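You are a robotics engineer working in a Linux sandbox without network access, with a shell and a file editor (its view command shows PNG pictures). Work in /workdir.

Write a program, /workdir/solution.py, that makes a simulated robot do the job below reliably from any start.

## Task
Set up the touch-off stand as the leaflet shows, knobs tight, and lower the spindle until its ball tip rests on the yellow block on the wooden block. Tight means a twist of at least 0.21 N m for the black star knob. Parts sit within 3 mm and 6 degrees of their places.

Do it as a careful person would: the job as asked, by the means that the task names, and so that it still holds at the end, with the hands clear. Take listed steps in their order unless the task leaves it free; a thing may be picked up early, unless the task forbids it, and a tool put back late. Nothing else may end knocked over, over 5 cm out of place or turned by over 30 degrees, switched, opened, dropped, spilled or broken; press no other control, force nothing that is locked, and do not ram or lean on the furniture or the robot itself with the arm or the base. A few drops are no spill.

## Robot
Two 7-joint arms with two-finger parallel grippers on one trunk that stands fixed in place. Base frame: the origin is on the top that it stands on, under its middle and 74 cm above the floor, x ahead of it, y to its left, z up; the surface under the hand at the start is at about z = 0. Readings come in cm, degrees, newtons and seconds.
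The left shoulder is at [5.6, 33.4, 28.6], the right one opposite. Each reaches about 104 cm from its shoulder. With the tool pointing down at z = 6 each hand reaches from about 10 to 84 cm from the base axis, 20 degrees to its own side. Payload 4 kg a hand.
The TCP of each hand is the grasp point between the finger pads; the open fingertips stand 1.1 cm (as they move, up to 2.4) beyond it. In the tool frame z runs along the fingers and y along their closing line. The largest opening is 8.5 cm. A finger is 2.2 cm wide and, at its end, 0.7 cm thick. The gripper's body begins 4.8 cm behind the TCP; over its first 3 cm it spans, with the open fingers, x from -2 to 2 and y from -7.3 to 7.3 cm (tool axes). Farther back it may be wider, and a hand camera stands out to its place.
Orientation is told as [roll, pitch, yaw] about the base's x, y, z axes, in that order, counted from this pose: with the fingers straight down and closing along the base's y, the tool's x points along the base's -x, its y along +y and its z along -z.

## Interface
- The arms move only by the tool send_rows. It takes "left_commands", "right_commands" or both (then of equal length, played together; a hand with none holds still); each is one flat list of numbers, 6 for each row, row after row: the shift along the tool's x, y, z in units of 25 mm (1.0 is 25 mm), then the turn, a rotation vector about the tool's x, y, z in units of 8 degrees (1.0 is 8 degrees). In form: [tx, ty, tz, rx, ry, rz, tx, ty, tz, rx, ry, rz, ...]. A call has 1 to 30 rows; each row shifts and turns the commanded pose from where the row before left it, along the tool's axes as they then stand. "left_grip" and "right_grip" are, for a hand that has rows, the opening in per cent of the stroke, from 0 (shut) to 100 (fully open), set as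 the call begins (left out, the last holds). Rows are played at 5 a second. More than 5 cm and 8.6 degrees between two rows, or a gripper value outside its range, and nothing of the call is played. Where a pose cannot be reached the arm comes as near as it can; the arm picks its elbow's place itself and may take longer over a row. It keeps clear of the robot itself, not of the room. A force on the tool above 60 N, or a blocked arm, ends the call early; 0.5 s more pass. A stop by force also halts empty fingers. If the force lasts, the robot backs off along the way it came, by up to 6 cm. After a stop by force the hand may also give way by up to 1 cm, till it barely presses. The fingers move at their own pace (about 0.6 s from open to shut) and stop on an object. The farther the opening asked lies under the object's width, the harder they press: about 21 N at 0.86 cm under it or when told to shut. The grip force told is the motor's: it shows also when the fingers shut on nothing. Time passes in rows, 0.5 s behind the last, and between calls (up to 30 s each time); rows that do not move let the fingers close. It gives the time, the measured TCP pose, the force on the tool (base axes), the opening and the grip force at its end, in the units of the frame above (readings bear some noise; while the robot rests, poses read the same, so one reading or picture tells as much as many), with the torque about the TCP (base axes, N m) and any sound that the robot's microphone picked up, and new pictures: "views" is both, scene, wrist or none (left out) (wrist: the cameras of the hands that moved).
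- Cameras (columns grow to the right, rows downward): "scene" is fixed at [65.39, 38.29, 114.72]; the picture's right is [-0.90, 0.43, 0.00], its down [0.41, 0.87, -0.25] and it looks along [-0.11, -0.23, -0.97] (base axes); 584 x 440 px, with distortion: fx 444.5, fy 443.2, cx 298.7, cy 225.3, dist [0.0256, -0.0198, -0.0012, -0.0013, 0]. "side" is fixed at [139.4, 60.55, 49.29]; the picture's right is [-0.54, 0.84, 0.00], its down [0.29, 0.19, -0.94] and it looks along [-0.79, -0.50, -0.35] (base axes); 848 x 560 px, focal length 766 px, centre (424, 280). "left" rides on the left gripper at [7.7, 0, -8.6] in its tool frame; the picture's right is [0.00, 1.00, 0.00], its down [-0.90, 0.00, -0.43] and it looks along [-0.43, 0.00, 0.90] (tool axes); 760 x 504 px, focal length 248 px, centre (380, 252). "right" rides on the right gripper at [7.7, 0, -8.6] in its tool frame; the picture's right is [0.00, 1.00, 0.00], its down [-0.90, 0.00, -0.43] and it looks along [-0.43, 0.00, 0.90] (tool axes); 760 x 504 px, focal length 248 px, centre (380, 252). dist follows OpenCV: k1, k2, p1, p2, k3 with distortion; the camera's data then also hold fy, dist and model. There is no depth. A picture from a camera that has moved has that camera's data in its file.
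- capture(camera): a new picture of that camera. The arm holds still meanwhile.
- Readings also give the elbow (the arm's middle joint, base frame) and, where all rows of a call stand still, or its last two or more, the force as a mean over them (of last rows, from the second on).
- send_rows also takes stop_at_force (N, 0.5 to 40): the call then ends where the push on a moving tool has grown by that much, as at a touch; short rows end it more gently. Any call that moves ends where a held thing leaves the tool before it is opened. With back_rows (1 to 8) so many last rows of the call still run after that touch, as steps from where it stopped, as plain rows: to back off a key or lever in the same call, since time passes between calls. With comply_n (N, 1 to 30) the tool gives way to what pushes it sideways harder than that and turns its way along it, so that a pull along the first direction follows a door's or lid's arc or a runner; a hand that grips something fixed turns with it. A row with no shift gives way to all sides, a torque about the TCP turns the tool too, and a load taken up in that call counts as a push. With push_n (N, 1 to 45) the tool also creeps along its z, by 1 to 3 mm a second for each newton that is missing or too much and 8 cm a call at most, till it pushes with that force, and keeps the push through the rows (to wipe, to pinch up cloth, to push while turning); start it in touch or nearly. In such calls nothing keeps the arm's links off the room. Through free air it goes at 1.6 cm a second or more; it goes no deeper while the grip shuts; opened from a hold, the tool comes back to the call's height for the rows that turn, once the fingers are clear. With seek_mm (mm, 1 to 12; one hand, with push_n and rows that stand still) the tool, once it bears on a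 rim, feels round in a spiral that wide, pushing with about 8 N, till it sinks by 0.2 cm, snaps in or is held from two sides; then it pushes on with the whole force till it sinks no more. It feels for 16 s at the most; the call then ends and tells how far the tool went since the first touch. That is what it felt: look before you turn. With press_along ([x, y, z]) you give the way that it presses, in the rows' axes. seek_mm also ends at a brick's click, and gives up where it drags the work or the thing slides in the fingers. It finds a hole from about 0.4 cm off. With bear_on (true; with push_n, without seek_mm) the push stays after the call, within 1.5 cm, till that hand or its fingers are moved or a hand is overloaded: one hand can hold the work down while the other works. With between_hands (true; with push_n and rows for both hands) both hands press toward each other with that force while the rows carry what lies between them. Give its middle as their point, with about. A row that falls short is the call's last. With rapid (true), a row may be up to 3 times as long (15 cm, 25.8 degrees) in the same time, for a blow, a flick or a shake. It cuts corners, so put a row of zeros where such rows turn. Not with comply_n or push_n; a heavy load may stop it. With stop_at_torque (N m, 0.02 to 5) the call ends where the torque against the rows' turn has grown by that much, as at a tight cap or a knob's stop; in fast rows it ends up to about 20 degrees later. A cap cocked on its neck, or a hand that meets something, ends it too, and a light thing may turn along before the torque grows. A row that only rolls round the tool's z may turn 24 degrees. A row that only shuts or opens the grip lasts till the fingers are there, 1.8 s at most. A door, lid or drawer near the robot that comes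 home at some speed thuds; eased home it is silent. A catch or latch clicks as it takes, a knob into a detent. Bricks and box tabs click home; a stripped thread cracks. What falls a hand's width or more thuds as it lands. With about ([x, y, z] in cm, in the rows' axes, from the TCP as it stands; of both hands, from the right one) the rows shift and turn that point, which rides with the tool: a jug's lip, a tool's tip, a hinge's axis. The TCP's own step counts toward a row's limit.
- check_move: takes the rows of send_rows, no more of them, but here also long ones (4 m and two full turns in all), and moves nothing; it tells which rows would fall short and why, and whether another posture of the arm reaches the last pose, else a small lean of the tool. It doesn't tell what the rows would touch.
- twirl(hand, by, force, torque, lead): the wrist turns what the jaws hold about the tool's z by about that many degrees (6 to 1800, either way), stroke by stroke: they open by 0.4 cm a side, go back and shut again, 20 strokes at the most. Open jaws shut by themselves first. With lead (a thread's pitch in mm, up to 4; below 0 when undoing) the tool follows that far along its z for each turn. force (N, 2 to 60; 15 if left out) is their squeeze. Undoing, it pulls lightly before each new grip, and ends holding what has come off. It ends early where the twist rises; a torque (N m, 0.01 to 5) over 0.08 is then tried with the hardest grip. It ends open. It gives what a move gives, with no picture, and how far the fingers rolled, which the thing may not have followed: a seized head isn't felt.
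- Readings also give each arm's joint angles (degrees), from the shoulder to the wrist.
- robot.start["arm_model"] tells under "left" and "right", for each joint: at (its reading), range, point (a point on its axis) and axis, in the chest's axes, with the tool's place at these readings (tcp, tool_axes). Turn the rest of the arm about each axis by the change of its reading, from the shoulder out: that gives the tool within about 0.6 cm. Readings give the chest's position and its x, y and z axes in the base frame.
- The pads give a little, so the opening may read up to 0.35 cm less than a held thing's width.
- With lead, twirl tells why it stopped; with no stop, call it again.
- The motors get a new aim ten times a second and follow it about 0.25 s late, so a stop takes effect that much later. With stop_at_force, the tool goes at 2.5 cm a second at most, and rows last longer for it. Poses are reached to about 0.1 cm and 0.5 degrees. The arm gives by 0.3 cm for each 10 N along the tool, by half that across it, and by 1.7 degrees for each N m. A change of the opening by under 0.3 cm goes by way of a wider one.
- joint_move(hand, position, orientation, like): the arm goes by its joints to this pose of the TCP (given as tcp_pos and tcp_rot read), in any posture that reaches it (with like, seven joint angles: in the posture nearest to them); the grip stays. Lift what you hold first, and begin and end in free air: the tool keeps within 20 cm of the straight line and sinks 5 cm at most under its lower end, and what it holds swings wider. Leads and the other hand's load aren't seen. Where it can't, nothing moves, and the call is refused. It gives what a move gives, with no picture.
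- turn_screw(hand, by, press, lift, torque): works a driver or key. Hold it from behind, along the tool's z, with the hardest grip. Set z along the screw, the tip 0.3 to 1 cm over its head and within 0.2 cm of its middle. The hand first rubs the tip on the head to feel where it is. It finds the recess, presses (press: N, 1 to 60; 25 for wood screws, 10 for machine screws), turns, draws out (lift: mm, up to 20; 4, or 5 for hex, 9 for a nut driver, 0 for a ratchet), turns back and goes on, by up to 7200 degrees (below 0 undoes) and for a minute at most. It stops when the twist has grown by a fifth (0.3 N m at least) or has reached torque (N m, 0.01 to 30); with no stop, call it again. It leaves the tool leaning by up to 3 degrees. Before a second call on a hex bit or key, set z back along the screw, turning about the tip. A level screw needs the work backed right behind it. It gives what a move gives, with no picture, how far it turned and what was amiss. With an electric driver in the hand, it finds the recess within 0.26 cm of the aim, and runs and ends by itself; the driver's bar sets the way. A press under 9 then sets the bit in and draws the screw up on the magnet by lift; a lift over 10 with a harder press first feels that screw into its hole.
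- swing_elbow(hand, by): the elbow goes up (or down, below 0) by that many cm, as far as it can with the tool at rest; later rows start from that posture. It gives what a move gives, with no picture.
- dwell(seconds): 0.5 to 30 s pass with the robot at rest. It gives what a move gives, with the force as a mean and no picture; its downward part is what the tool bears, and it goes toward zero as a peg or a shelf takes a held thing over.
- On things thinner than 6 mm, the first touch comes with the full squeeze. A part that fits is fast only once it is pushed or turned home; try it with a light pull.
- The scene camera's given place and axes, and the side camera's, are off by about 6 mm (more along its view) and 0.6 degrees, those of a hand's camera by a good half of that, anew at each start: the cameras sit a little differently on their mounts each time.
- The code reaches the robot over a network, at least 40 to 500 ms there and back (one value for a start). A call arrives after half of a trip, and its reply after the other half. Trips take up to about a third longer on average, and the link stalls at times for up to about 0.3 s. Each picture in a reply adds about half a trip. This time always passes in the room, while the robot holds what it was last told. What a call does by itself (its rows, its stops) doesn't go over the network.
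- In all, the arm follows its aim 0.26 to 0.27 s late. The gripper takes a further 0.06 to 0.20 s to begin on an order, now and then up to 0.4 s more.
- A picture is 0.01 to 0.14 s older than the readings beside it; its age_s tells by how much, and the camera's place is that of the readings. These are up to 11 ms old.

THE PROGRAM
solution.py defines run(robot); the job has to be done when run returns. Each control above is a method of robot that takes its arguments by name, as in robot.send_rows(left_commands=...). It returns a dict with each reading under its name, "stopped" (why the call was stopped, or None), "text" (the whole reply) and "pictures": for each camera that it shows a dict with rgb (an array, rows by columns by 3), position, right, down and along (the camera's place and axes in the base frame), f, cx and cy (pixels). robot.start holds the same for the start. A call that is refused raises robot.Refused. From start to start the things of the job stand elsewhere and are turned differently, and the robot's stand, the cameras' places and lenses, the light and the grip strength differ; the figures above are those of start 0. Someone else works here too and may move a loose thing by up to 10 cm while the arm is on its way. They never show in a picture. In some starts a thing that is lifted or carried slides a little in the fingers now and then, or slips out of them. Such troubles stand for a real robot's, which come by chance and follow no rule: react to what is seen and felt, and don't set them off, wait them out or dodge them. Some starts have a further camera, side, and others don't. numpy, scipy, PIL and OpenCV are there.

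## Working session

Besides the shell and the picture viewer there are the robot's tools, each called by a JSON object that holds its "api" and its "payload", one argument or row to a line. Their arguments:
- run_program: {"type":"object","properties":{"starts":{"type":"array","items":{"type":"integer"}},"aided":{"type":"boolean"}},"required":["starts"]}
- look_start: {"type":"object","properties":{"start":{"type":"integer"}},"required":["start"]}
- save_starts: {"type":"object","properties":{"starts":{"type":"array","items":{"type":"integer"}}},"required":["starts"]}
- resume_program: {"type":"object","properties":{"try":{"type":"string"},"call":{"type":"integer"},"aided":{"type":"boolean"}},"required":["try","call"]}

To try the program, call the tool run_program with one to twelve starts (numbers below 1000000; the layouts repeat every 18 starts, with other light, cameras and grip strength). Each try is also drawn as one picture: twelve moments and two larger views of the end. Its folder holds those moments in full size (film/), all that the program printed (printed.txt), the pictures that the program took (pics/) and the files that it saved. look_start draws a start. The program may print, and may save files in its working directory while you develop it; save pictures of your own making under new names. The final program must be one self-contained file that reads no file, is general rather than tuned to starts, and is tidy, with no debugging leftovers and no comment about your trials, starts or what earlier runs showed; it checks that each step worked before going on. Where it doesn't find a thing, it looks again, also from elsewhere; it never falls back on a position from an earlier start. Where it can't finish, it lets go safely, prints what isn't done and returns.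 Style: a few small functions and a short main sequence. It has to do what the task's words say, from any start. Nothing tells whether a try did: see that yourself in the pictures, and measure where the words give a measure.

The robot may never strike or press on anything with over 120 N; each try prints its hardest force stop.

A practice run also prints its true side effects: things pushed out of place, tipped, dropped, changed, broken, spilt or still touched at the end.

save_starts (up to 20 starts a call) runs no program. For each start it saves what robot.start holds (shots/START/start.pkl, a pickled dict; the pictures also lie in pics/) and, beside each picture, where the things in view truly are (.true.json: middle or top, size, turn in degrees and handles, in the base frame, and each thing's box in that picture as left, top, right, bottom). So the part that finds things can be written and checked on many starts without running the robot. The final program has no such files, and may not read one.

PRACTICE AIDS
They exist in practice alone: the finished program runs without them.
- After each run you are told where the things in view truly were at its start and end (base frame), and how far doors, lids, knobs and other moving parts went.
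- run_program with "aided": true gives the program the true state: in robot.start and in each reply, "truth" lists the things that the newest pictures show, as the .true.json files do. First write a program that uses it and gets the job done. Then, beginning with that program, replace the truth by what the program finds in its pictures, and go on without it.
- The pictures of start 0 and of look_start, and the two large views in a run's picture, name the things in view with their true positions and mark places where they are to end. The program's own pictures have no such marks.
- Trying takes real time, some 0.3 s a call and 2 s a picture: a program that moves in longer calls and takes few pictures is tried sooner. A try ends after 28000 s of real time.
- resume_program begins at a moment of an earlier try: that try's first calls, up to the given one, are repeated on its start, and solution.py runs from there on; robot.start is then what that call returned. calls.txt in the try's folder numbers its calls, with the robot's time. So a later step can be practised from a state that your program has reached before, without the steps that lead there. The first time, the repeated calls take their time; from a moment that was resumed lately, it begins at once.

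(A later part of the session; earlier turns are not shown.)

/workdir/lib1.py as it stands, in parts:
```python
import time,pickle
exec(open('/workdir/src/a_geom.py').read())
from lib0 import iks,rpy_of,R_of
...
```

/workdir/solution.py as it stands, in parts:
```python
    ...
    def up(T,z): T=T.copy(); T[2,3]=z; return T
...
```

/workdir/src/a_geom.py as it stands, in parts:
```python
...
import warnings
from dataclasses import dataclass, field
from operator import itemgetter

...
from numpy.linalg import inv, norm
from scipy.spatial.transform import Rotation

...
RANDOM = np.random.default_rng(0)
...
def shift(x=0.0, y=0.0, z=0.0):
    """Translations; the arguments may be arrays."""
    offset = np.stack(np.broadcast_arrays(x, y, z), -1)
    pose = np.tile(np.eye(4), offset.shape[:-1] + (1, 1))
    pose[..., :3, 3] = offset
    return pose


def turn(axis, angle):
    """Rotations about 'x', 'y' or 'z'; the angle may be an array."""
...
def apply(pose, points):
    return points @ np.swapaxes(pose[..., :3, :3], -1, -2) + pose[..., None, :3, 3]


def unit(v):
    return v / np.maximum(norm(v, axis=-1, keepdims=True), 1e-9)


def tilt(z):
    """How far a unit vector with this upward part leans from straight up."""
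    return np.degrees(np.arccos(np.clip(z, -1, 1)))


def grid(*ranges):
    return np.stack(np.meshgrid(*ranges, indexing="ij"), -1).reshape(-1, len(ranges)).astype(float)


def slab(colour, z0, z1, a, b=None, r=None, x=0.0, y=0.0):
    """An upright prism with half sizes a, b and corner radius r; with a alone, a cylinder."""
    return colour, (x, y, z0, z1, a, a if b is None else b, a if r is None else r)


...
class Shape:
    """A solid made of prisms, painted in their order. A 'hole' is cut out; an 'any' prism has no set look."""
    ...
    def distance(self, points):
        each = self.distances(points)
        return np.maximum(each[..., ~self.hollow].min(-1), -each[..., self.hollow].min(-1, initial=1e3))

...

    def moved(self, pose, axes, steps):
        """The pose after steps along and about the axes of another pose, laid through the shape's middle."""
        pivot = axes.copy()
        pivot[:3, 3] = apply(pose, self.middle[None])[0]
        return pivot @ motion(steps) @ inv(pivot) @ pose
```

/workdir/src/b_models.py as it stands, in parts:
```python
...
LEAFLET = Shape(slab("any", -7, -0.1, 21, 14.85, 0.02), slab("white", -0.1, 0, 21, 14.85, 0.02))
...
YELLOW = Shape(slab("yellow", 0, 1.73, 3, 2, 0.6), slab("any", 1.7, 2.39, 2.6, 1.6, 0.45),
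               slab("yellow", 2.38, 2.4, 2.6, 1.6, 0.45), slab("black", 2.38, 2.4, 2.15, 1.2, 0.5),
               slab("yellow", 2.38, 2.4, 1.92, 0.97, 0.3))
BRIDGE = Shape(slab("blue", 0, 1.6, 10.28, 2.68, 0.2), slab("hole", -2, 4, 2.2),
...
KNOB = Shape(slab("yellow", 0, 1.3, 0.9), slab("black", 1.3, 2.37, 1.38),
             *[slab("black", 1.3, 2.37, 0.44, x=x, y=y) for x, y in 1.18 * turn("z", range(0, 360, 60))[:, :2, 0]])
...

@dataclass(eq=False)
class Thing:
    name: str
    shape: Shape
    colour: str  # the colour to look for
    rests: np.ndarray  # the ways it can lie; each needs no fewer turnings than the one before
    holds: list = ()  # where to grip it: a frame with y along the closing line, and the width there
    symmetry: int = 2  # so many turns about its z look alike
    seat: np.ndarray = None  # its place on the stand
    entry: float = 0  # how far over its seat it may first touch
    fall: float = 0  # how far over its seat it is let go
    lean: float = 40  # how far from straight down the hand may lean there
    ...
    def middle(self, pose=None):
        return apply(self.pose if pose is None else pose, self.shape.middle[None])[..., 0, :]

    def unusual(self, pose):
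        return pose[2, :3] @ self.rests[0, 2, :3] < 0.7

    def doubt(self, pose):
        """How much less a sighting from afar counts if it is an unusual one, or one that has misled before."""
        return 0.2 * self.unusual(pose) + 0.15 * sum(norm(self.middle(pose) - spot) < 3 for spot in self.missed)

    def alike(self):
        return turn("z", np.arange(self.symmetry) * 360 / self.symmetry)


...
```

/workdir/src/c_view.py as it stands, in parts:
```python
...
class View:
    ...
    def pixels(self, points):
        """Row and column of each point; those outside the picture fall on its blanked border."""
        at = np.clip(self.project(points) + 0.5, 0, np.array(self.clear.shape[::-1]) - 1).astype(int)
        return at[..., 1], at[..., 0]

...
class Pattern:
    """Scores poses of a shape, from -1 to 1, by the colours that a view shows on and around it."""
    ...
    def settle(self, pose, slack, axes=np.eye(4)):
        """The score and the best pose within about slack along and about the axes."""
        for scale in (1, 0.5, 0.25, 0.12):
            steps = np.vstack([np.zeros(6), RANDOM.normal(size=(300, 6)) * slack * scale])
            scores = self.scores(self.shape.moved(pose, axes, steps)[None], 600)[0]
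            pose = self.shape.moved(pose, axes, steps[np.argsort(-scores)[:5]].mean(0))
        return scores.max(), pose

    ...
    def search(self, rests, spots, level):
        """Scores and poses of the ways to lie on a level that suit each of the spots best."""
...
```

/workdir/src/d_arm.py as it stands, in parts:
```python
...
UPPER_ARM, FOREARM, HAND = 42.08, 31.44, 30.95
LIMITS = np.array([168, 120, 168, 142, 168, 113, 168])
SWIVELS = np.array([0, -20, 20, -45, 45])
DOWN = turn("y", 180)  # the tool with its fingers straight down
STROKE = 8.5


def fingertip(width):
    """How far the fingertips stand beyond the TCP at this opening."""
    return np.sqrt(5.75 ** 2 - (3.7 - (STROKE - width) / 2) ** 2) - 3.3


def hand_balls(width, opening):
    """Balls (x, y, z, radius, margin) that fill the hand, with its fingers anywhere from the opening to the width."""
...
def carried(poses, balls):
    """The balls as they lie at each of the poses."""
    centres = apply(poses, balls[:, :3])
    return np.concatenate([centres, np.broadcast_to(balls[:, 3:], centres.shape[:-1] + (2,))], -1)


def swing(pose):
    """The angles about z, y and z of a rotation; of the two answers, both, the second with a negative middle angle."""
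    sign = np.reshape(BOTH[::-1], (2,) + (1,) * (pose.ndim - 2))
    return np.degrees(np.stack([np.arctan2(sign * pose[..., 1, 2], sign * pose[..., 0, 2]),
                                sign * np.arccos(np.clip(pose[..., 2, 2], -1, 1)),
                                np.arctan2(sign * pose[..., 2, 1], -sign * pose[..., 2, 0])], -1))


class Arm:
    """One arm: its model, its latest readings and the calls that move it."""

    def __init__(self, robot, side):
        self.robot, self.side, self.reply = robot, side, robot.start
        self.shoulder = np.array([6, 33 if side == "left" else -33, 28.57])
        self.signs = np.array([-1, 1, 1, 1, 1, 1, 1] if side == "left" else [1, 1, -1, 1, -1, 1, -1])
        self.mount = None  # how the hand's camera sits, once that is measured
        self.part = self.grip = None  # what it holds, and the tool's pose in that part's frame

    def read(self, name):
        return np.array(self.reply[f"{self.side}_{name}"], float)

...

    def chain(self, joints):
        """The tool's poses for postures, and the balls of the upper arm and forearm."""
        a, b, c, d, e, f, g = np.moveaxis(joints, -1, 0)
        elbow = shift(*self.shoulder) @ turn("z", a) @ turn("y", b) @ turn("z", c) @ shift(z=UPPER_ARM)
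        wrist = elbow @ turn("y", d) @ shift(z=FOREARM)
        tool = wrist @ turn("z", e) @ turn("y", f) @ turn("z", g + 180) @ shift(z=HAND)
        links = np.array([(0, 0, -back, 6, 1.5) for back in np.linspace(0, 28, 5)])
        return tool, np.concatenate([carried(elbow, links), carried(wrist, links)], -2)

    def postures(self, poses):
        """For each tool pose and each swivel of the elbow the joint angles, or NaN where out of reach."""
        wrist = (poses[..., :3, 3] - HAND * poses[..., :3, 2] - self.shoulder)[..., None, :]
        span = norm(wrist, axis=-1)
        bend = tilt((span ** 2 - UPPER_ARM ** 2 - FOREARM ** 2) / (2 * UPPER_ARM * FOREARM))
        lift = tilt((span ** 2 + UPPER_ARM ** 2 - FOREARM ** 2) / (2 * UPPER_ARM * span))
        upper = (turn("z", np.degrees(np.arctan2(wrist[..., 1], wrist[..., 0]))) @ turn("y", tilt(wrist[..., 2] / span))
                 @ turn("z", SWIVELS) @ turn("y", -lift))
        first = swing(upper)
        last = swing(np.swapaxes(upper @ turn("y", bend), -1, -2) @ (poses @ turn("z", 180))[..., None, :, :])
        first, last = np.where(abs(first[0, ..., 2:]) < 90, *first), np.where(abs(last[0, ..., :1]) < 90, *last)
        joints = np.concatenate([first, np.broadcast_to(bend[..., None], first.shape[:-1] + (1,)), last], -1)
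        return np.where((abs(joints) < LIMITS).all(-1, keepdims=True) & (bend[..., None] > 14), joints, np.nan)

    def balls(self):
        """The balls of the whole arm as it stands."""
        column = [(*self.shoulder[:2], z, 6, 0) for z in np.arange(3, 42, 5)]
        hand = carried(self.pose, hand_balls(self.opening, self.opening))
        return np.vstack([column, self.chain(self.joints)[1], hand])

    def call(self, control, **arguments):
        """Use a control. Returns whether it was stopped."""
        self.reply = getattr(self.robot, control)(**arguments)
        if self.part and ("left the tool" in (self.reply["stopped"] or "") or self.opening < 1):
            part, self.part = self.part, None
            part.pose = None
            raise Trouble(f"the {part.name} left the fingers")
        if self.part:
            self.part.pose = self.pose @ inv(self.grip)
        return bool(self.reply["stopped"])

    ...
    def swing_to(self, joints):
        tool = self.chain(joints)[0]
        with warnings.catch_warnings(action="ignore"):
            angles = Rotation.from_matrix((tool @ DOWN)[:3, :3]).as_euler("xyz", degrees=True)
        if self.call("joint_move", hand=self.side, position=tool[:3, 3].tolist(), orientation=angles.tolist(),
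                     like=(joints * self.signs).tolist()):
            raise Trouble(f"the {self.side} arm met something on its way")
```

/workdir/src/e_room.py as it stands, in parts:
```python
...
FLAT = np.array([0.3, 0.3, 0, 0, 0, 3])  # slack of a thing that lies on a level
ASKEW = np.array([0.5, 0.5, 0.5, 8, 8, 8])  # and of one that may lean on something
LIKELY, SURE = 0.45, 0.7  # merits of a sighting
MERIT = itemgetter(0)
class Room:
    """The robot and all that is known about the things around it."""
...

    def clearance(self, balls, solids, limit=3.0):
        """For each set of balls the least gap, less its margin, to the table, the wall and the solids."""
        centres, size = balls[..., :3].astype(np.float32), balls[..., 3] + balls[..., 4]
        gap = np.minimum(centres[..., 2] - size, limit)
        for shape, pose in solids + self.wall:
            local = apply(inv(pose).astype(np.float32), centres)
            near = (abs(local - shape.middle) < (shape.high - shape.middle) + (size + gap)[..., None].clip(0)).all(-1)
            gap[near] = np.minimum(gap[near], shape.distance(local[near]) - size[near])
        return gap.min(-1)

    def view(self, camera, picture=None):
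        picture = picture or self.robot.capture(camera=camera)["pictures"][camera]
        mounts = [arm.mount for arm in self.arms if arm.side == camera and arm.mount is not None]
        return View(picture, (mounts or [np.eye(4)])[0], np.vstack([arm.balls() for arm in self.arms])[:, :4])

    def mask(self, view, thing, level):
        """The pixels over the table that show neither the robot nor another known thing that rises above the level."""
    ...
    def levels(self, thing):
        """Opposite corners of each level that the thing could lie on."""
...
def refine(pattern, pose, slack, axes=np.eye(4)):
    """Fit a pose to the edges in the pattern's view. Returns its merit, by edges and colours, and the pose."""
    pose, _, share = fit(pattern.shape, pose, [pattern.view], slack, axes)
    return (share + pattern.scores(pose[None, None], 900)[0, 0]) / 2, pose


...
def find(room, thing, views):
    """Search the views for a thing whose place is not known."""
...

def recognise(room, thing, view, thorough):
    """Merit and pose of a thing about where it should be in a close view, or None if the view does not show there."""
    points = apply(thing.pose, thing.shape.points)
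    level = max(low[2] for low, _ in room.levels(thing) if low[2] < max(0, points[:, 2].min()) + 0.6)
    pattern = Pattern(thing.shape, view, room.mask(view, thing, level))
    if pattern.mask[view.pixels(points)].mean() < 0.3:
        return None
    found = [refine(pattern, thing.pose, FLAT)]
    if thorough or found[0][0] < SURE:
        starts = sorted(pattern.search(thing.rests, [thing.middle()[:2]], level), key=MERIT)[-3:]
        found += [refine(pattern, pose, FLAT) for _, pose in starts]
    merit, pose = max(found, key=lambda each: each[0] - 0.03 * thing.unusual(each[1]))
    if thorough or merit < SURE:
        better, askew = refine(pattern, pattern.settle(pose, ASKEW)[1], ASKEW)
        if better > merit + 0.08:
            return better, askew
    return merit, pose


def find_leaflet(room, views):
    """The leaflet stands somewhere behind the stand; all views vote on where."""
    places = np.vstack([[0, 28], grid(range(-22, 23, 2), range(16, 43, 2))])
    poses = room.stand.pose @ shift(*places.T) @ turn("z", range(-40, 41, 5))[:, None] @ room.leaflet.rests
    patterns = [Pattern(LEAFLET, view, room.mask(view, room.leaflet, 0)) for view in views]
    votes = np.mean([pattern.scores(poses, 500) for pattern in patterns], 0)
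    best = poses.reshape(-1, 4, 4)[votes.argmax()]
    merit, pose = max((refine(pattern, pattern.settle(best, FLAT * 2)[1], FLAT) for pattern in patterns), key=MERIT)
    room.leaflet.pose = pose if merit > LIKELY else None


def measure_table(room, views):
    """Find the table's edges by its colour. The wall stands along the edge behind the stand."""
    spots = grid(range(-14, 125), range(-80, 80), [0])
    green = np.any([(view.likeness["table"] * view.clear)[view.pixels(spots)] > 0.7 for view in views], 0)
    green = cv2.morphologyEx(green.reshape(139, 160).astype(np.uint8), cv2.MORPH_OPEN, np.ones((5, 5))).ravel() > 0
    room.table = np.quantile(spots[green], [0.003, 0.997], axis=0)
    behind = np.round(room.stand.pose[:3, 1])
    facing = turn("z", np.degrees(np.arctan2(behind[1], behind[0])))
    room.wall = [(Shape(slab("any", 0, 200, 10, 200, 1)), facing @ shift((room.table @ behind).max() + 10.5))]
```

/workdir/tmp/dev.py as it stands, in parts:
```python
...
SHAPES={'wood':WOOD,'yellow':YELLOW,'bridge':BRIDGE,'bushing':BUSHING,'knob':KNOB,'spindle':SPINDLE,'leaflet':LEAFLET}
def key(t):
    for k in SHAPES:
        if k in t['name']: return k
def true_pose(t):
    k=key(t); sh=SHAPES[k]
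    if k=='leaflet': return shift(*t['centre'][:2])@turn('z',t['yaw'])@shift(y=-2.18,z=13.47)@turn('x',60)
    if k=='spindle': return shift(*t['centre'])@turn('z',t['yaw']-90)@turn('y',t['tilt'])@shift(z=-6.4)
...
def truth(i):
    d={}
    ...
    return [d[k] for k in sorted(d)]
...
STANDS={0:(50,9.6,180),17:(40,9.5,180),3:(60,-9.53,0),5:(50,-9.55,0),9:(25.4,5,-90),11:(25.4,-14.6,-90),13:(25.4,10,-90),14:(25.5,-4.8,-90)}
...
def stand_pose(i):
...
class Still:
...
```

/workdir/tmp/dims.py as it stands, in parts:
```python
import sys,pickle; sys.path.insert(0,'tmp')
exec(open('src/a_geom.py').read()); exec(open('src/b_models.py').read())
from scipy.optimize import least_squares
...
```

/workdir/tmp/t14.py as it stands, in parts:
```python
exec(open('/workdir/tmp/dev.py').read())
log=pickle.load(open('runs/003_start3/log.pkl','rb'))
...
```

```bash
cd /workdir
python - <<'E'
s=open('src/b_models.py').read()
s=s.replace('''slab("yellow", 2.38, 2.4, 2.6, 1.6, 0.45), slab("black", 2.38, 2.4, 2.15, 1.2, 0.5),
               slab("yellow", 2.38, 2.4, 1.92, 0.97, 0.3))''','''*[slab("yellow", 2.38, 2.4, *ring) for ring in ((2.6, 1.6, 0.45), (2.15, 1.2, 0.5), (1.92, 0.97, 0.3))])''')
a=s.index('    def unusual('); b=s.index('    def alike(')
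s=s[:a]+'''    def doubt(self, pose):
        """How much less a sighting counts if it is an unusual one, or one that has misled before."""
        misled = sum(norm(self.middle(pose) - spot) < 3 for spot in self.missed)
        return 0.1 * (pose[2, :3] @ self.rests[0, 2, :3] < 0.7) + 0.15 * misled

'''+s[b:]
open('src/b_models.py','w').write(s)

s=open('src/a_geom.py').read()
s=s.replace("from scipy.spatial.transform","from scipy.sparse.csgraph import dijkstra\nfrom scipy.spatial.transform")
s=s.replace('''    def moved(self''','''    def balls(self):
        """Balls (x, y, z, radius, margin) that fill the shape's box."""
        cells = np.ceil((self.high - self.low) / 1.8)
        size = (self.high - self.low) / cells
        centres = self.low + size * (grid(*map(np.arange, cells)) + 0.5)
        return np.c_[centres, np.tile([norm(size) / 2.5, 0], (len(centres), 1))]

    def moved(self''')
open('src/a_geom.py','w').write(s)

s=open('src/d_arm.py').read()
a=s.index('    def chain('); b=s.index('    def postures(')
s=s[:a]+'''    def chain(self, joints):
        """The poses of elbow, wrist and tool for postures."""
        a, b, c, d, e, f, g = np.moveaxis(joints, -1, 0)
        elbow = shift(*self.shoulder) @ turn("z", a) @ turn("y", b) @ turn("z", c) @ shift(z=UPPER_ARM)
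        wrist = elbow @ turn("y", d) @ shift(z=FOREARM)
        return elbow, wrist, wrist @ turn("z", e) @ turn("y", f) @ turn("z", g + 180) @ shift(z=HAND)

    def links(self, joints):
        """The balls of upper arm and forearm for postures."""
        return np.concatenate([carried(end, LINK_BALLS) for end in self.chain(joints)[:2]], -2)

    def solids(self, joints):
        return list(zip(ARM_SHAPES, (shift(*self.shoulder), *self.chain(joints))))

    def parked(self):
        """A posture high up and close to the arm's base."""
        return np.array([-12 * np.sign(self.shoulder[1]), -7, 0, 81, 0, 106, np.clip(self.joints[6], -150, 150)])

'''+s[b:]
s=s.replace("self.chain(self.joints)[1], hand]","self.links(self.joints), hand]").replace("tool = self.chain(joints)[0]","tool = self.chain(joints)[2]")
s=s.replace("STROKE = 8.5\n",'''STROKE = 8.5
LINK_BALLS = np.array([(0, 0, -back, 6, 1.5) for back in np.linspace(0, 28, 5)])
ARM_SHAPES = [Shape(slab("any", -28.6, 0, 5.5)), Shape(slab("any", -UPPER_ARM - 6, 6, 7)),
              Shape(slab("any", -FOREARM, 6, 7)), Shape(slab("any", -HAND, -16, 6.5), slab("any", -16, 2.5, 9))]
''')
s=s.replace("self.part = self.grip = None  # what it holds, and the tool's pose in that part's frame",
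"self.part = self.grip = None  # what it holds, and how")
s=s.replace("self.pose @ inv(self.grip)","self.pose @ inv(self.grip.pose)")
s=s.replace('''class Arm:''','''@dataclass
class Grip:
    pose: np.ndarray  # of the tool, in the part's frame
    width: float
    opening: float  # of the fingers as they come and go

    def balls(self):
        return hand_balls(self.width, self.opening)


class Arm:''')
open('src/d_arm.py','w').write(s)

s=open('src/e_room.py').read()
s=s.replace('''        """For each set of balls the least gap, less its margin, to the table, the wall and the solids."""''','''        """The gap of each ball, less its margin, to the table, the wall and the solids."""''')
s=s.replace("        return gap.min(-1)\n","        return gap\n")
s=s.replace("LIKELY, SURE = 0.45, 0.7","LIKELY, SURE = 0.5, 0.66")
s=s.replace('''    def clearance(self''','''    def loose(self, *without):
        return [part for part in self.parts if part.pose is not None and not part.seated and part not in without]

    def other(self, arm):
        return self.arms[arm is self.arms[0]]

    def obstacles(self, arm, *without):
        """What an arm has to keep clear of while the other one is parked."""
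        other = self.other(arm)
        return self.solids(arm.part, *without) + arm.solids(arm.joints)[:1] + other.solids(other.parked())

    def clearance(self''')
a=s.index('def recognise('); b=s.index('def find_leaflet(')
s=s[:a]+'''def recognise(room, part, view, thorough):
    """Merit and pose of a part about where it should be in a close view, and how much of that place shows."""
    points = apply(part.pose, part.shape.points)
    level = max(low[2] for low, _ in room.levels(part) if low[2] < max(0, points[:, 2].min()) + 0.6)
    pattern = Pattern(part.shape, view, room.mask(view, part, level))
    shown = pattern.mask[view.pixels(points)].mean()
    found = [refine(pattern, part.pose, FLAT) if shown > 0.3 else (0, part.pose)]
    if shown > 0.3 and (thorough or found[0][0] < SURE):
        starts = sorted(pattern.search(part.rests, [part.middle()[:2]], level), key=MERIT)[-3:]
        found += [refine(pattern, pose, FLAT) for _, pose in starts]
    merit, pose = max(found, key=lambda each: each[0] - part.doubt(each[1]))
    if thorough and shown > 0.3 and merit < SURE + 0.1:
        better, askew = refine(pattern, pattern.settle(pose, ASKEW)[1], ASKEW)
        if better > merit + 0.08 and apply(askew, part.shape.points)[:, 2].min() > level - 0.25:
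            merit, pose = better, askew
    return merit, pose, shown


def study(room, part, view):
    """Bring up to date what is known of a part and its neighbours. Returns whether it was about where it should be."""
    place, merit = part.middle(), 0
    for each in [other for other in room.loose(part) if norm(other.middle() - place) < 22] + [part]:
        merit, pose, shown = recognise(room, each, view, each is part)
        if merit > LIKELY or shown > 0.85 or each is part:
            each.pose = pose if merit > LIKELY else None
    pattern = Pattern(LEAFLET, view, room.mask(view, room.leaflet, 0))
    room.leaflet.pose = max((SURE, room.leaflet.pose), refine(pattern, room.leaflet.pose, FLAT), key=MERIT)[1]
    find_parts(room, [view])
    if part.pose is None:
        part.missed.append(place)
    return merit > LIKELY


def find_parts(room, views):
    """Search for all parts whose places are not known, the least mistakable first."""
    for part in sorted(room.parts, key=lambda part: part.shape in (YELLOW, KNOB)):
        if part.pose is None:
            find(room, part, views)


'''+s[b:]
a=s.index('def measure_table(')
s=s[:a]+'''def measure_table(room, views):
    """Find the table's edges by its colour. The wall stands along the edge behind the stand."""
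    def corners(views):
        spots = grid(range(-14, 125), range(-80, 80), [0])
        green = np.any([(view.likeness["table"] * view.clear)[view.pixels(spots)] > 0.7 for view in views], 0)
        green = cv2.morphologyEx(green.reshape(139, 160).astype(np.uint8), cv2.MORPH_OPEN, np.ones((5, 5)))
        return np.quantile(np.vstack([spots[green.ravel() > 0], [0, 0, 0]]), [0.003, 0.997], axis=0)

    room.table, behind = corners(views), np.round(room.stand.pose[:3, 1])
    edge = max((corners(views[:2]) @ behind).max(), (room.table @ behind).max() - 3)
    facing = turn("z", np.degrees(np.arctan2(behind[1], behind[0])))
    room.wall = [(Shape(slab("any", 0, 200, 10, 200, 1)), facing @ shift(edge + 10.5))]


'''
open('src/e_room.py','w').write(s)
E
cat > src/f_plan.py <<'E'
# ---------------------------------------------------------------- planning

HOVER = 8  # how far over its work the hand stops to look
PADS = ((0, 1.2, 0), (0, 0.85, 0.15), (0, 0.5, 0.5), (-0.6, 0.5, 1.5), (0.6, 0.5, 1.5))  # contact across, up a pad; cost


@dataclass
class Targets:
    """Poses that a part may be set down in, each with a cost."""
    poses: np.ndarray
    costs: np.ndarray
    lean: float = 70
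    rise: float = HOVER


def slant(up, lean):
    """The cost of a tool's attitude, from the upward parts of its axes."""
    angle = tilt(-up[..., 2])
    return np.where(angle <= lean, (angle / 35) ** 2 + (up[..., 1] / 0.25) ** 2, np.inf)


def crowding(gaps):
    """The cost of the gaps that balls leave on their way (steps, cases, balls)."""
    gaps = gaps.min(0)
    return np.where(gaps.min(1) > 0, 0.05 * np.exp(-gaps.clip(0) / 0.7).sum(1), np.inf)


def assess(room, arm, poses, balls, solids, rise):
    """For tool poses that are approached from straight above: their costs, and the postures at the height of rise."""
    column = shift(z=np.linspace(0, rise, 5))[:, None] @ poses
    joints = arm.postures(column[[0, -1]])
    costs = np.where(np.isnan(joints).any((0, 3)), np.inf, abs(SWIVELS) / 40)
    live = np.isfinite(costs).any(1)
    costs[live] += crowding(room.clearance(carried(column[:, live], balls), solids))[:, None]
    live = np.isfinite(costs)
    low, high = joints[:, live]
    slack = np.c_[LIMITS - abs(low), low[:, 3] - 14, abs(low[:, 5])]
    costs[live] += (crowding(room.clearance(arm.links(joints[:, live]), solids) / 4) + np.exp(-slack / 8).sum(1)
                    + abs(high - arm.joints).max(1) / 200)
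    return costs.min(1), joints[1, np.arange(len(poses)), costs.argmin(1)]


def cheapest(room, arm, targets, grips, costs, balls):
    """Try pairs of a target and a grip, the likeliest first. Returns cost, target's and grip's index and posture."""
    guess = targets.costs[:, None] + costs + slant(np.einsum("ti,gij->tgj", targets.poses[:, 2], grips)[..., :3], targets.lean)
    order, stride = np.argsort(guess, None)[:np.isfinite(guess).sum()], 1.0
    solids = room.obstacles(arm, targets.part)
    while len(order):
        t, g = np.unravel_index(order[:int(400 * stride):int(stride)], guess.shape)
        extra, joints = assess(room, arm, targets.poses[t] @ grips[g], balls, solids, targets.rise)
        best = (guess[t, g] + extra).argmin()
        if np.isfinite(extra[best]):
            return guess[t[best], g[best]] + extra[best], t[best], g[best], joints[best]
        order, stride = order[int(400 * stride):], stride * 1.4
    return np.inf, None, None, None


def seat(room, arm, part, spare=0):
    poses = room.stand.pose @ shift(z=part.fall) @ part.seat @ part.alike()
    return Targets(part, poses, np.zeros(len(poses)), part.lean + spare, HOVER + part.entry / 2)


def free_places(room, arm, part):
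    """Ways to lay a part on a clear spot, in easy reach of an arm that can seat it, as handily turned as may be."""
    goal = (room.stand.pose @ part.seat)[:2, 3]
    base = min((arm, room.other(arm)), key=lambda arm: not 28 < norm(arm.shoulder[:2] - goal) < 70).shoulder[:2]
    spots = grid(*[np.arange(low + 9, high - 9, 3) for low, high in room.table.T[:2]], [2])
    solids = room.solids(part) + [each.solids(each.joints)[0] for each in room.arms]
    space = np.min([shape.distance(apply(inv(pose), spots)) for shape, pose in solids], 0) - part.shape.radius
    costs = (((norm(spots[:, :2] - base, axis=1) - 48) / 12) ** 2 + (10 - space).clip(0) / 3 + 99 * (space < 3)
             + norm(spots - part.middle(), axis=1) / 40 + 9 * sum(norm(spots - spot, axis=1) < 6 for spot in part.missed))
    chosen = []
    for index in np.argsort(costs)[:150]:
        if space[index] > 3 and len(chosen) < 6 and all(norm(spots[index] - spots[k]) > 9 for k in chosen):
            chosen.append(index)
    at, yaw, rest, alike = grid(chosen, range(0, 360, 30), range(len(part.rests)), range(part.symmetry)).astype(int).T
    poses = shift(*spots[at, :2].T) @ turn("z", yaw) @ part.rests[rest] @ part.alike()[alike]
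    return Targets(part, poses, costs[at] + 12 * rest)


def choose_grip(room, part, aim, spare):
    """The best way to take a part so that it can go to one of the targets of aim: arm, grip and posture, or None."""
    best = np.inf, None
    for arm, (frame, width) in itertools.product(room.arms, part.holds):
        flip, angle, pad = grid((0, 180), np.arange(0, 360, 7.5), range(len(PADS))).T
        across, depth, costs = np.array(PADS)[pad.astype(int)].T
        grips = frame @ turn("z", flip) @ turn("y", angle) @ shift(across, 0, depth - fingertip(width))
        grip = Grip(None, width, min(STROKE, width + spare))
        poses = part.pose @ part.alike()[:, None] @ grips
        picks, joints = slant(poses[..., 2, :3], 70), np.zeros(poses.shape[:2] + (7,))
        targets = aim(room, arm, part)
        usable = tilt(-targets.poses[:, 2] @ grips[:, :, 2].T).min(0, initial=180) <= targets.lean
        picks[(picks > 8) | ~usable] = np.inf
        live = np.isfinite(picks)
        extra, joints[live] = assess(room, arm, poses[live], grip.balls(), room.obstacles(arm), HOVER)
        picks[live] += extra
        costs = costs + picks.min(0) + norm(frame[:3, 3] - part.shape.middle) / 4 + 1.5 * (arm.mount is None)
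        cost, _, g, _ = cheapest(room, arm, targets, grips, costs, grip.balls())
        if cost < best[0]:
            way = picks[:, g].argmin()
            best = cost, (arm, replace(grip, pose=part.alike()[way] @ grips[g]), joints[way, g])
    return best[1]


def passable(arm, gap_of, start, end):
    """Whether the arm can swing straight from one posture to another."""
    joints = np.linspace(start, end, int(abs(end - start).max() / 1.5) + 3)
    path, gaps = arm.chain(joints)[2][:, :3, 3], gap_of(joints)
    run = np.r_[0, np.cumsum(norm(np.diff(path, axis=0), axis=1))] / 4
    along = unit(path[-1] - path[0])
    aside = path - path[0] - ((path - path[0]) @ along).clip(0, norm(path[-1] - path[0]))[:, None] * along
    return ((gaps > np.minimum(np.minimum(gaps[0] + run, gaps[-1] + run[-1] - run), 2) - 0.3).all()
            and norm(aside, axis=1).max() < 18 and path[:, 2].min() > min(path[0, 2], path[-1, 2]) - 4)


def route(room, arm, goal, barred):
    """Postures that lead the arm and its load to the goal, well clear of all things and by no barred swing."""
    balls, other = hand_balls(arm.opening, arm.opening), room.other(arm)
    if arm.part:
        balls = np.vstack([balls, carried(inv(arm.grip.pose), arm.part.shape.balls())])
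    solids = room.solids(arm.part) + arm.solids(arm.joints)[:1] + other.solids(other.joints)

    def gap_of(joints):
        every = np.concatenate([carried(arm.chain(joints)[2], balls), arm.links(joints) - [0, 0, 0, 0, 1]], 1)
        return np.minimum(room.clearance(every, solids).min(1), every[:, :len(balls), 2].min(1) - 5)

    ends = np.array([arm.joints, goal])
    raised = arm.postures(shift(z=np.array([5, 10, 16, 24]))[:, None] @ arm.chain(ends)[2]).reshape(-1, 7)
    between = ends[0] + RANDOM.random((300, 1)) * (ends[1] - ends[0]) - RANDOM.random((300, 1)) * [0, 35, 0, 0, 0, 0, 0]
    nodes = np.vstack([raised, between + RANDOM.normal(0, 22, (300, 7)) * RANDOM.random((300, 1))])
    nodes = nodes[(abs(nodes) < LIMITS).all(1) & (nodes[:, 3] > 14)]
    nodes = np.vstack([ends, nodes[gap_of(nodes) > 2][:150]])
    change = abs(nodes[:, None] - nodes)
    times, cleared = change.max(2) + change.sum(2) / 10 + 30, set()
    for start, end in barred:
        times[np.ix_(abs(nodes - start).max(1) < 5, abs(nodes - end).max(1) < 5)] = np.inf
    for _ in range(500):
        came_from, way = dijkstra(times, indices=0, return_predecessors=True)[1], [1]
        while way[0] > 0:
            way.insert(0, came_from[way[0]])
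        if way[0] < 0:
            break
        for hop in set(itertools.pairwise(way)) - cleared:
            if not passable(arm, gap_of, *nodes[list(hop)]):
                times[hop] = np.inf
                break
            cleared.add(hop)
        else:
            return nodes[way[1:]]
    return []


E
python - <<'E'
s=open('/workdir/src/f_plan.py').read()
s=s.replace('''    """Poses that a part may be set down in, each with a cost."""
''','''    """Poses that a part may be set down in, each with a cost."""
    part: Thing
''')
open('/workdir/src/f_plan.py','w').write(s)
s=open('/workdir/src/a_geom.py').read()
s=s.replace("dataclass, field\n","dataclass, field, replace\n")
open('/workdir/src/a_geom.py','w').write(s)
s=open('/workdir/tmp/dev.py').read()
s+='''
def table_of(i):
    x,y,a=STANDS[i%18]
    return np.array([[-7,y-70,0],[78,y+70,0.]]) if a==-90 else np.array([[-12,-42.5,0],[120,42.5,0.]])
def true_room(robot,i):
    room=Room(robot); room.stand.pose=stand_pose(i); room.table=table_of(i); T=truth(i); k=0
    for p in room.parts+[room.leaflet]:
        tt=[t for t in T if SHAPES[key(t)] is p.shape]; t=tt[k if p.shape is KNOB else 0]; k+=p.shape is KNOB
        p.pose=true_pose(t)
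    behind=np.round(room.stand.pose[:3,1])
    room.wall=[(Shape(slab("any",0,200,10,200,1)),turn('z',np.degrees(np.arctan2(behind[1],behind[0])))@shift((room.table@behind).max()+10.5))]
    return room
'''
open('/workdir/tmp/dev.py','w').write(s)
E
cat > tmp/t15.py <<'E'
exec(open('/workdir/tmp/dev.py').read())
for i in map(int,sys.argv[1:]):
    room=true_room(Still(i),i)
    for p in room.parts:
        t0=time.time()
        for aim,spare in itertools.product((seat,free_places),(1.8,.9)):
            plan=choose_grip(room,p,aim,spare)
            if plan: break
        if plan:
            arm,g,q=plan; T=p.pose@g.pose
            print(i,p.name.ljust(13),aim.__name__[:4],spare,arm.side.ljust(5),'tilt %.0f roll %.0f'%(tilt(-T[2,2]),90-tilt(T[2,1])),'tip',apply(g.pose,np.array([[0,0,fingertip(g.width)]]))[0].round(1),q.round().astype(int),'%.1fs'%(time.time()-t0),flush=True)
        else: print(i,p.name,'NONE','%.1fs'%(time.time()-t0))
        p.pose=room.stand.pose@p.seat; p.seated=True
E
(timeout 550 python tmp/t15.py 0 1 2 3 4 5 6 7 8 > tmp/o1.txt 2>&1 & timeout 550 python tmp/t15.py 9 10 11 12 13 14 15 16 17 > tmp/o2.txt 2>&1; wait); cat tmp/o1.txt tmp/o2.txt
```

```text
0 wooden block  seat 1.8 left  tilt 7 roll 0 tip [ 0.1 -0.   2.1] [-9 45  0 75  0 53  0] 1.0s
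0 yellow block  free 1.8 left  tilt 30 roll 0 tip [0.4 0.  0.6] [-19  75   0  19  21  64 135] 1.8s
0 bridge        seat 1.8 right tilt 22 roll 0 tip [-4.8  0.   0.5] [ 18  71   0  26   7  62 -18] 0.3s
0 first knob    free 1.8 right tilt 8 roll 0 tip [-0.  -0.2  0.7] [  78   39    0   89   -9   50 -101] 8.5s
0 second knob   seat 1.8 right tilt 0 roll 0 tip [-0.  -0.   0.7] [  65   27    0  114    0   40 -129] 0.9s
0 bushing       seat 1.8 right tilt 0 roll 0 tip [-0.   0.   1.5] [ 52  27   0 112   0  41 -93] 4.9s
0 spindle       seat 1.8 right tilt 30 roll -0 tip [ 1.  -0.   8.6] [ 49  43   0  91 -41  48 108] 4.0s
1 wooden block  seat 1.8 left  tilt 15 roll 0 tip [-2.1  0.   1.7] [ -6  57   0  52 -15  77 112] 1.2s
1 yellow block  seat 1.8 left  tilt 15 roll 0 tip [0.  0.7 1. ] [ -7  70   0  25   8  73 146] 0.4s
1 bridge NONE 1.0s
1 first knob    seat 1.8 left  tilt 0 roll 0 tip [-0.   0.   0.7] [-70  19   0 128   0  33  56] 0.8s
1 second knob   free 1.8 right tilt 15 roll 0 tip [ 0.1 -0.3  0.7] [  79   42    0   85  -17   45 -115] 8.0s
1 bushing       seat 1.8 left  tilt 0 roll 0 tip [-0.   0.   1.5] [-71  33   0  99   0  47  20] 4.6s
1 spindle       seat 1.8 right tilt 38 roll 0 tip [1.  0.  8.5] [  22   41    0   98   56   44 -116] 4.4s
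2 wooden block  seat 1.8 left  tilt 7 roll 0 tip [-0.1  0.   2.1] [-11  57   0  50  -8  74  91] 1.1s
2 yellow block  seat 1.8 left  tilt 0 roll 0 tip [-0.   0.   0.5] [-13  37   0  93   0  50 152] 1.2s
2 bridge        seat 1.8 left  tilt 22 roll 0 tip [ 0.2 -0.   0.5] [-9 73  0 20 -2 65  5] 0.3s
2 first knob    free 1.8 right tilt 8 roll 0 tip [ 0.  -0.2  0.7] [  81   42    0   83   -6   49 -139] 8.0s
2 second knob   seat 1.8 right tilt 0 roll 0 tip [-0.  -0.   0.7] [ 56  33   0 102   0  45 -95] 1.2s
2 bushing       seat 1.8 right tilt 15 roll 0 tip [ 0.2 -0.2  1.5] [ 53  54   0  58  16  69 -97] 4.7s
2 spindle       seat 1.8 right tilt 23 roll -0 tip [ 1.1 -0.   8.7] [  20   73    0   21   16  103 -134] 2.0s
3 wooden block  seat 1.8 right tilt 7 roll 0 tip [-0.1  0.   2.1] [  0  30   0 105   1  38  -5] 1.0s
3 yellow block  seat 1.8 left  tilt 0 roll 0 tip [0.  0.  0.5] [-33  46   0  74   0  60 161] 1.2s
3 bridge        seat 1.8 right tilt 8 roll 0 tip [-0.1  0.   0.5] [ 51  25   0 119  -8  41 -40] 1.6s
3 first knob    seat 1.8 left  tilt 0 roll 0 tip [0.  0.  0.7] [-28  60   0  44   0  76 125] 1.0s
3 second knob   free 1.8 right tilt 52 roll 0 tip [0.7 0.7 1.1] [ 18  76   0  30  17  22 -20] 3.3s
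3 bushing       seat 1.8 left  tilt 15 roll 0 tip [ 0.3 -0.1  1.5] [-51  68   0  26   8  73 147] 3.6s
3 spindle       seat 1.8 right tilt 8 roll 0 tip [ 1.2 -0.   9. ] [11 69  0 24  2 94 15] 1.0s
4 wooden block  seat 1.8 right tilt 7 roll 0 tip [-0.1  0.   2.1] [ 47  22   0 121 -10  42 128] 1.5s
4 yellow block  seat 1.8 left  tilt 0 roll 0 tip [-0.   0.   0.5] [-56  22   0 124   0  34 138] 1.0s
4 bridge        seat 1.8 right tilt 7 roll 0 tip [-0.1  0.   0.5] [ 38  30 -40 118  24  48 152] 1.1s
4 first knob    seat 1.8 right tilt 0 roll 0 tip [-0.  -0.   0.7] [ 12  51   0  64   0  65 103] 0.6s
4 second knob   free 1.8 right tilt 45 roll 0 tip [-0.6  0.2  1.2] [18 78  0 21  2 37 -3] 3.1s
4 bushing       seat 1.8 left  tilt 38 roll 0 tip [-0.  -0.3  2.3] [-17  77   0  15  -2  50   3] 0.2s
4 spindle       seat 1.8 right tilt 21 roll -15 tip [0.5 0.1 9.1] [-10  68   0  28  21  87  32] 0.9s
5 wooden block  seat 1.8 right tilt 7 roll 0 tip [ 0.1 -0.   2.1] [ -14   27   45  122  -24   49 -157] 1.4s
5 yellow block  seat 1.8 right tilt 23 roll 0 tip [-0.2  0.   0.9] [ -5  23   0 129   3  50   4] 0.5s
5 bridge        seat 1.8 left  tilt 0 roll 0 tip [ 0.  -0.   0.5] [-72  30   0 108   0  42 106] 1.4s
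5 first knob    free 1.8 left  tilt 15 roll 0 tip [-0.3  0.1  0.7] [-29  64   0  37   9  67 142] 6.2s
5 second knob   free 1.8 right tilt 38 roll 0 tip [0.1 0.5 1.2] [ 14  77   0  17   8  49 -13] 3.4s
5 bushing       seat 1.8 left  tilt 0 roll 0 tip [-0.   0.   1.5] [-28  58   0  47   0  75 128] 4.7s
5 spindle       seat 1.8 right tilt 38 roll -0 tip [ 1.  -0.   8.5] [   0   62    0   53   18   99 -153] 2.5s
6 wooden block  seat 1.8 right tilt 7 roll 0 tip [ 0.1 -0.   2.1] [  11   39    0   88    3   61 -159] 1.4s
6 yellow block  seat 1.8 right tilt 0 roll 0 tip [ 0.  -0.   0.5] [ 20  23   0 122   0  35 -70] 1.2s
6 bridge        seat 1.8 left  tilt 22 roll 0 tip [ 0.2 -0.   0.5] [-66  39   0  95 -29  31  63] 0.9s
6 first knob    seat 1.8 right tilt 0 roll 0 tip [-0.  -0.   0.7] [ 11  47   0  71   0  61 -33] 0.6s
6 second knob   seat 1.8 right tilt 0 roll 0 tip [0.  0.  0.7] [  9  62   0  40   0  78 -43] 0.5s
6 bushing       seat 1.8 left  tilt 8 roll 0 tip [0.1 0.1 1.5] [-52  38   0  91   9  49 109] 6.0s
6 spindle       seat 1.8 left  tilt 30 roll 0 tip [1.  0.  8.6] [-17  57   0  60 -28  43  57] 2.8s
7 wooden block  seat 1.8 left  tilt 7 roll 0 tip [ 0.1 -0.   2.1] [-9 53  0 58 -8 70 93] 1.3s
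7 yellow block  seat 1.8 left  tilt 0 roll 0 tip [0.  0.  0.5] [ 0 55  0 55  0 70 41] 0.8s
7 bridge        seat 1.8 left  tilt 38 roll 0 tip [1.2 0.  0.9] [-10  76   0  21 -28  56  50] 0.2s
7 first knob    free 1.8 right tilt 0 roll 0 tip [ 0.  -0.   0.7] [  78   35    0   97    0   48 -127] 9.0s
7 second knob   seat 1.8 right tilt 0 roll 0 tip [ 0.  -0.   0.7] [  44   34    0   99    0   47 -107] 1.1s
7 bushing       seat 1.8 right tilt 0 roll 0 tip [-0.  -0.   1.5] [  68   22    0  121    0   37 -110] 5.1s
7 spindle       seat 1.8 left  tilt 45 roll 0 tip [0.8 0.  8.4] [  7  61   0  61 -32  91 141] 2.5s
8 wooden block  seat 1.8 right tilt 7 roll 0 tip [ 0.1 -0.   2.1] [10 47  0 70 -1 55  6] 0.9s
8 yellow block  seat 1.8 left  tilt 7 roll 0 tip [-0.  -0.1  0.9] [-71  38   0  92  -4  43  23] 1.0s
8 bridge        seat 1.8 right tilt 0 roll 0 tip [-0.   0.   0.5] [ 29  25   0 119   0  36 -94] 1.7s
8 first knob NONE 7.1s
8 second knob   free 1.8 left  tilt 30 roll 0 tip [ 0.2 -0.6  0.8] [-22  71   0  28 -12  53  24] 4.6s
8 bushing       seat 1.8 right tilt 38 roll 0 tip [-0.7 -0.2  1.7] [  22   76    0   18  -18   52 -149] 0.5s
8 spindle       seat 1.8 right tilt 27 roll 15 tip [0.4 0.1 9. ] [  21   72    0   23   26   91 -138] 2.0s
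9 wooden block  seat 1.8 left  tilt 7 roll 0 tip [-0.1  0.   2.1] [ 33  18   0 127  -1  27   3] 0.8s
9 yellow block  seat 1.8 left  tilt 23 roll 0 tip [ 0.2 -0.   0.9] [ 45  19   0 136   0  47   0] 0.3s
9 bridge        seat 1.8 left  tilt 15 roll 0 tip [0.1 0.  0.5] [ -5  20   0 131  -8  43 -15] 1.3s
9 first knob    free 1.8 right tilt 7 roll 0 tip [ 0.1 -0.1  0.7] [  31   20    0  128    8   38 -143] 10.1s
9 second knob   seat 1.8 right tilt 0 roll 0 tip [0.  0.  0.7] [ 20  18   0 129   0  32 -78] 0.5s
9 bushing       seat 1.8 left  tilt 7 roll 0 tip [ 0.2 -0.   1.5] [-78  25   0 115 -11  42 111] 3.9s
9 spindle       seat 1.8 left  tilt 15 roll 0 tip [1.2 0.  8.9] [-73  29  42 123 -52  29  59] 3.3s
10 wooden block  seat 1.8 left  tilt 7 roll 0 tip [-0.1  0.   2.1] [ -6  55   0  53  -4  78 146] 1.1s
10 yellow block  seat 1.8 left  tilt 7 roll 0 tip [0.  0.1 0.9] [-6 71  0 21 -2 81 15] 0.3s
10 bridge NONE 1.0s
10 first knob    seat 1.8 left  tilt 0 roll 0 tip [-0.  -0.   0.7] [-81  14   0 137   0  29  98] 0.8s
10 second knob   seat 1.8 right tilt 0 roll 0 tip [0.  0.  0.7] [  59   28    0  111    0   41 -113] 1.1s
10 bushing       seat 1.8 right tilt 0 roll 0 tip [-0.   0.   1.5] [ 75  33   0  99   0  48 -90] 4.3s
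10 spindle       seat 1.8 left  tilt 33 roll 15 tip [0.4 0.1 9. ] [ 19  26   0 132 -52  43 119] 2.0s
11 wooden block  seat 1.8 left  tilt 7 roll 0 tip [ 0.1 -0.   2.1] [-54  22   0 121  -6  44 151] 1.4s
11 yellow block  seat 1.8 right tilt 0 roll 0 tip [-0.   0.   0.5] [ 89  30   0 107   0  43  57] 0.7s
11 bridge        seat 1.8 right tilt 0 roll 0 tip [0.  0.  0.5] [  51   51    0   66    0   64 -129] 1.6s
11 first knob    seat 1.8 right tilt 0 roll 0 tip [-0.   0.   0.7] [ -15   18    0  130    0   32 -128] 0.5s
11 second knob   seat 1.8 right tilt 0 roll 0 tip [ 0.  -0.   0.7] [ 24  23   0 121   0  36 -80] 0.7s
11 bushing       seat 1.8 right tilt 15 roll 0 tip [-0.3  0.2  1.5] [-53  17   0 133  -2  45  -3] 1.5s
11 spindle       seat 1.8 left  tilt 15 roll 0 tip [ 1.2 -0.   8.9] [-89  29   0 113  22  29 118] 3.3s
12 wooden block  seat 1.8 left  tilt 7 roll 0 tip [ 0.1 -0.   2.1] [ -10   65    0   32    6   88 -127] 0.8s
12 yellow block  seat 1.8 left  tilt 7 roll 0 tip [0.  0.1 0.9] [-20  71   0  20   7  88 -86] 0.7s
12 bridge        free 1.8 left  tilt 45 roll 0 tip [-4.2  0.   1. ] [  -6   77    0   22  -44   63 -104] 1.1s
12 first knob    seat 1.8 left  tilt 0 roll 0 tip [ 0.  -0.   0.7] [ -55   22    0  123    0   35 -121] 0.8s
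12 second knob   seat 1.8 right tilt 0 roll 0 tip [ 0.  -0.   0.7] [  47   25    0  117    0   38 -109] 1.1s
12 bushing       seat 1.8 right tilt 0 roll 0 tip [0.  0.  1.5] [ 70  21   0 123   0  36 -93] 5.3s
12 spindle       seat 1.8 right tilt 38 roll 0 tip [ 1.  -0.   8.5] [ 91  55  24  74 -46  88 -31] 2.6s
13 wooden block  free 1.8 left  tilt 22 roll 0 tip [-0.5  0.   1.8] [ -52   25   48  135   -9   48 -141] 4.4s
13 yellow block  seat 1.8 left  tilt 15 roll 0 tip [ 0.2 -0.   0.5] [ -27   23   51  138   -8   35 -111] 0.4s
13 bridge        seat 1.8 left  tilt 0 roll 0 tip [-0.   0.   0.5] [ 18  24   0 121   0  36 -54] 1.1s
13 first knob    seat 1.8 left  tilt 0 roll 0 tip [-0.  -0.   0.7] [-78  30   0 108   0  43 -91] 0.9s
13 second knob   seat 1.8 right tilt 0 roll 0 tip [-0.   0.   0.7] [ 24  22   0 123   0  35 -80] 0.7s
13 bushing       seat 1.8 right tilt 7 roll 0 tip [0.1 0.1 1.8] [  75   24    0  116    8   44 -136] 4.5s
13 spindle       seat 1.8 right tilt 23 roll -0 tip [ 1.1 -0.   8.7] [  71   42    0   88   24   61 -126] 3.6s
14 wooden block  seat 1.8 right tilt 7 roll 0 tip [ 0.1 -0.   2.1] [ 84  32   0 102  10  46 -86] 1.2s
14 yellow block  seat 1.8 right tilt 0 roll 0 tip [ 0.  -0.   0.5] [  75   39    0   89    0   52 -119] 1.1s
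14 bridge        seat 1.8 left  tilt 8 roll 0 tip [-0.1  0.   0.5] [-10  24   0 122   3  42  12] 1.2s
14 first knob    seat 1.8 left  tilt 0 roll 0 tip [-0.  -0.   0.7] [-77  23   0 120   0  36  82] 0.8s
14 second knob   free 1.8 left  tilt 38 roll 0 tip [0.2 0.7 0.9] [-61  73   0  26 -38  76  88] 5.8s
14 bushing       seat 1.8 right tilt 7 roll 0 tip [-0.1 -0.1  1.8] [ -21   20    0  124    8   41 -142] 3.3s
14 spindle       seat 0.9 left  tilt 27 roll -15 tip [ 0.2 -0.1  8.5] [-48  43   0  87 -35  38 113] 5.6s
15 wooden block  seat 1.8 left  tilt 7 roll 0 tip [-0.1  0.   2.1] [  49   16    0  131    8   39 -145] 0.7s
15 yellow block  seat 1.8 right tilt 0 roll 0 tip [-0.   0.   0.5] [  81   43    0   80    0   56 -117] 0.8s
15 bridge        seat 1.8 left  tilt 15 roll 0 tip [ 0.1 -0.   0.5] [-14  19   0 135  20  37  37] 0.9s
15 first knob    seat 1.8 left  tilt 0 roll 0 tip [-0.   0.   0.7] [-80  36   0  95   0  49 130] 0.5s
15 second knob   free 1.8 right tilt 15 roll 0 tip [0.3 0.1 0.7] [  6  21   0 128  -6  46 -11] 7.8s
15 bushing       seat 1.8 right tilt 7 roll 0 tip [0.1 0.1 1.8] [ 48  37   0  92  10  52 -99] 6.1s
15 spindle       seat 1.8 left  tilt 38 roll 0 tip [1.  0.  8.5] [-57  52   0  75 -45  58 111] 3.7s
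16 wooden block  seat 1.8 right tilt 7 roll 0 tip [-0.1  0.   2.1] [ -4  26   0 112  10  37 -59] 0.9s
16 yellow block  seat 1.8 right tilt 23 roll 0 tip [ 0.2 -0.   0.9] [ 38  27   0 121 -14  53 -20] 0.9s
16 bridge        seat 1.8 left  tilt 8 roll 0 tip [-0.1  0.   0.5] [-62  28   0 112  11  35 115] 1.8s
16 first knob    seat 1.8 left  tilt 0 roll 0 tip [-0.   0.   0.7] [-31  46   0  74   0  60 116] 1.1s
16 second knob   free 1.8 right tilt 52 roll 0 tip [-0.  -1.   1.1] [ 17  77   0  29  26  24 -32] 3.2s
16 bushing       seat 1.8 right tilt 0 roll 0 tip [-0.   0.   1.5] [ 11  50   0  65   0  65 -28] 3.5s
16 spindle       seat 1.8 left  tilt 24 roll 0 tip [1.1 0.  8.7] [-16  67   0  33 -24  86 106] 2.0s
17 wooden block  seat 1.8 right tilt 7 roll 0 tip [-0.1  0.   2.1] [  35   43    0   78    4   65 -150] 1.9s
17 yellow block  seat 1.8 left  tilt 0 roll 0 tip [ 0.  -0.   0.5] [  -7   41    0   85    0   54 -140] 0.9s
17 bridge        seat 1.8 left  tilt 23 roll 0 tip [-0.2  0.   0.5] [ -21   67    0   35  -11   58 -151] 0.5s
17 first knob    free 1.8 left  tilt 15 roll 0 tip [ 0.2 -0.3  0.7] [ -65   27   45  129  -20   49 -150] 8.5s
17 second knob   seat 1.8 left  tilt 0 roll 0 tip [0.  0.  0.7] [ -17   23    0  120    0   37 -120] 0.7s
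17 bushing       seat 1.8 right tilt 7 roll 0 tip [-0.  -0.2  1.5] [ 64  29   0 108  11  43 -95] 5.1s
17 spindle       seat 1.8 right tilt 27 roll -15 tip [ 0.4 -0.1  9. ] [  94   56   24   62  -26   92 -154] 1.8s
```

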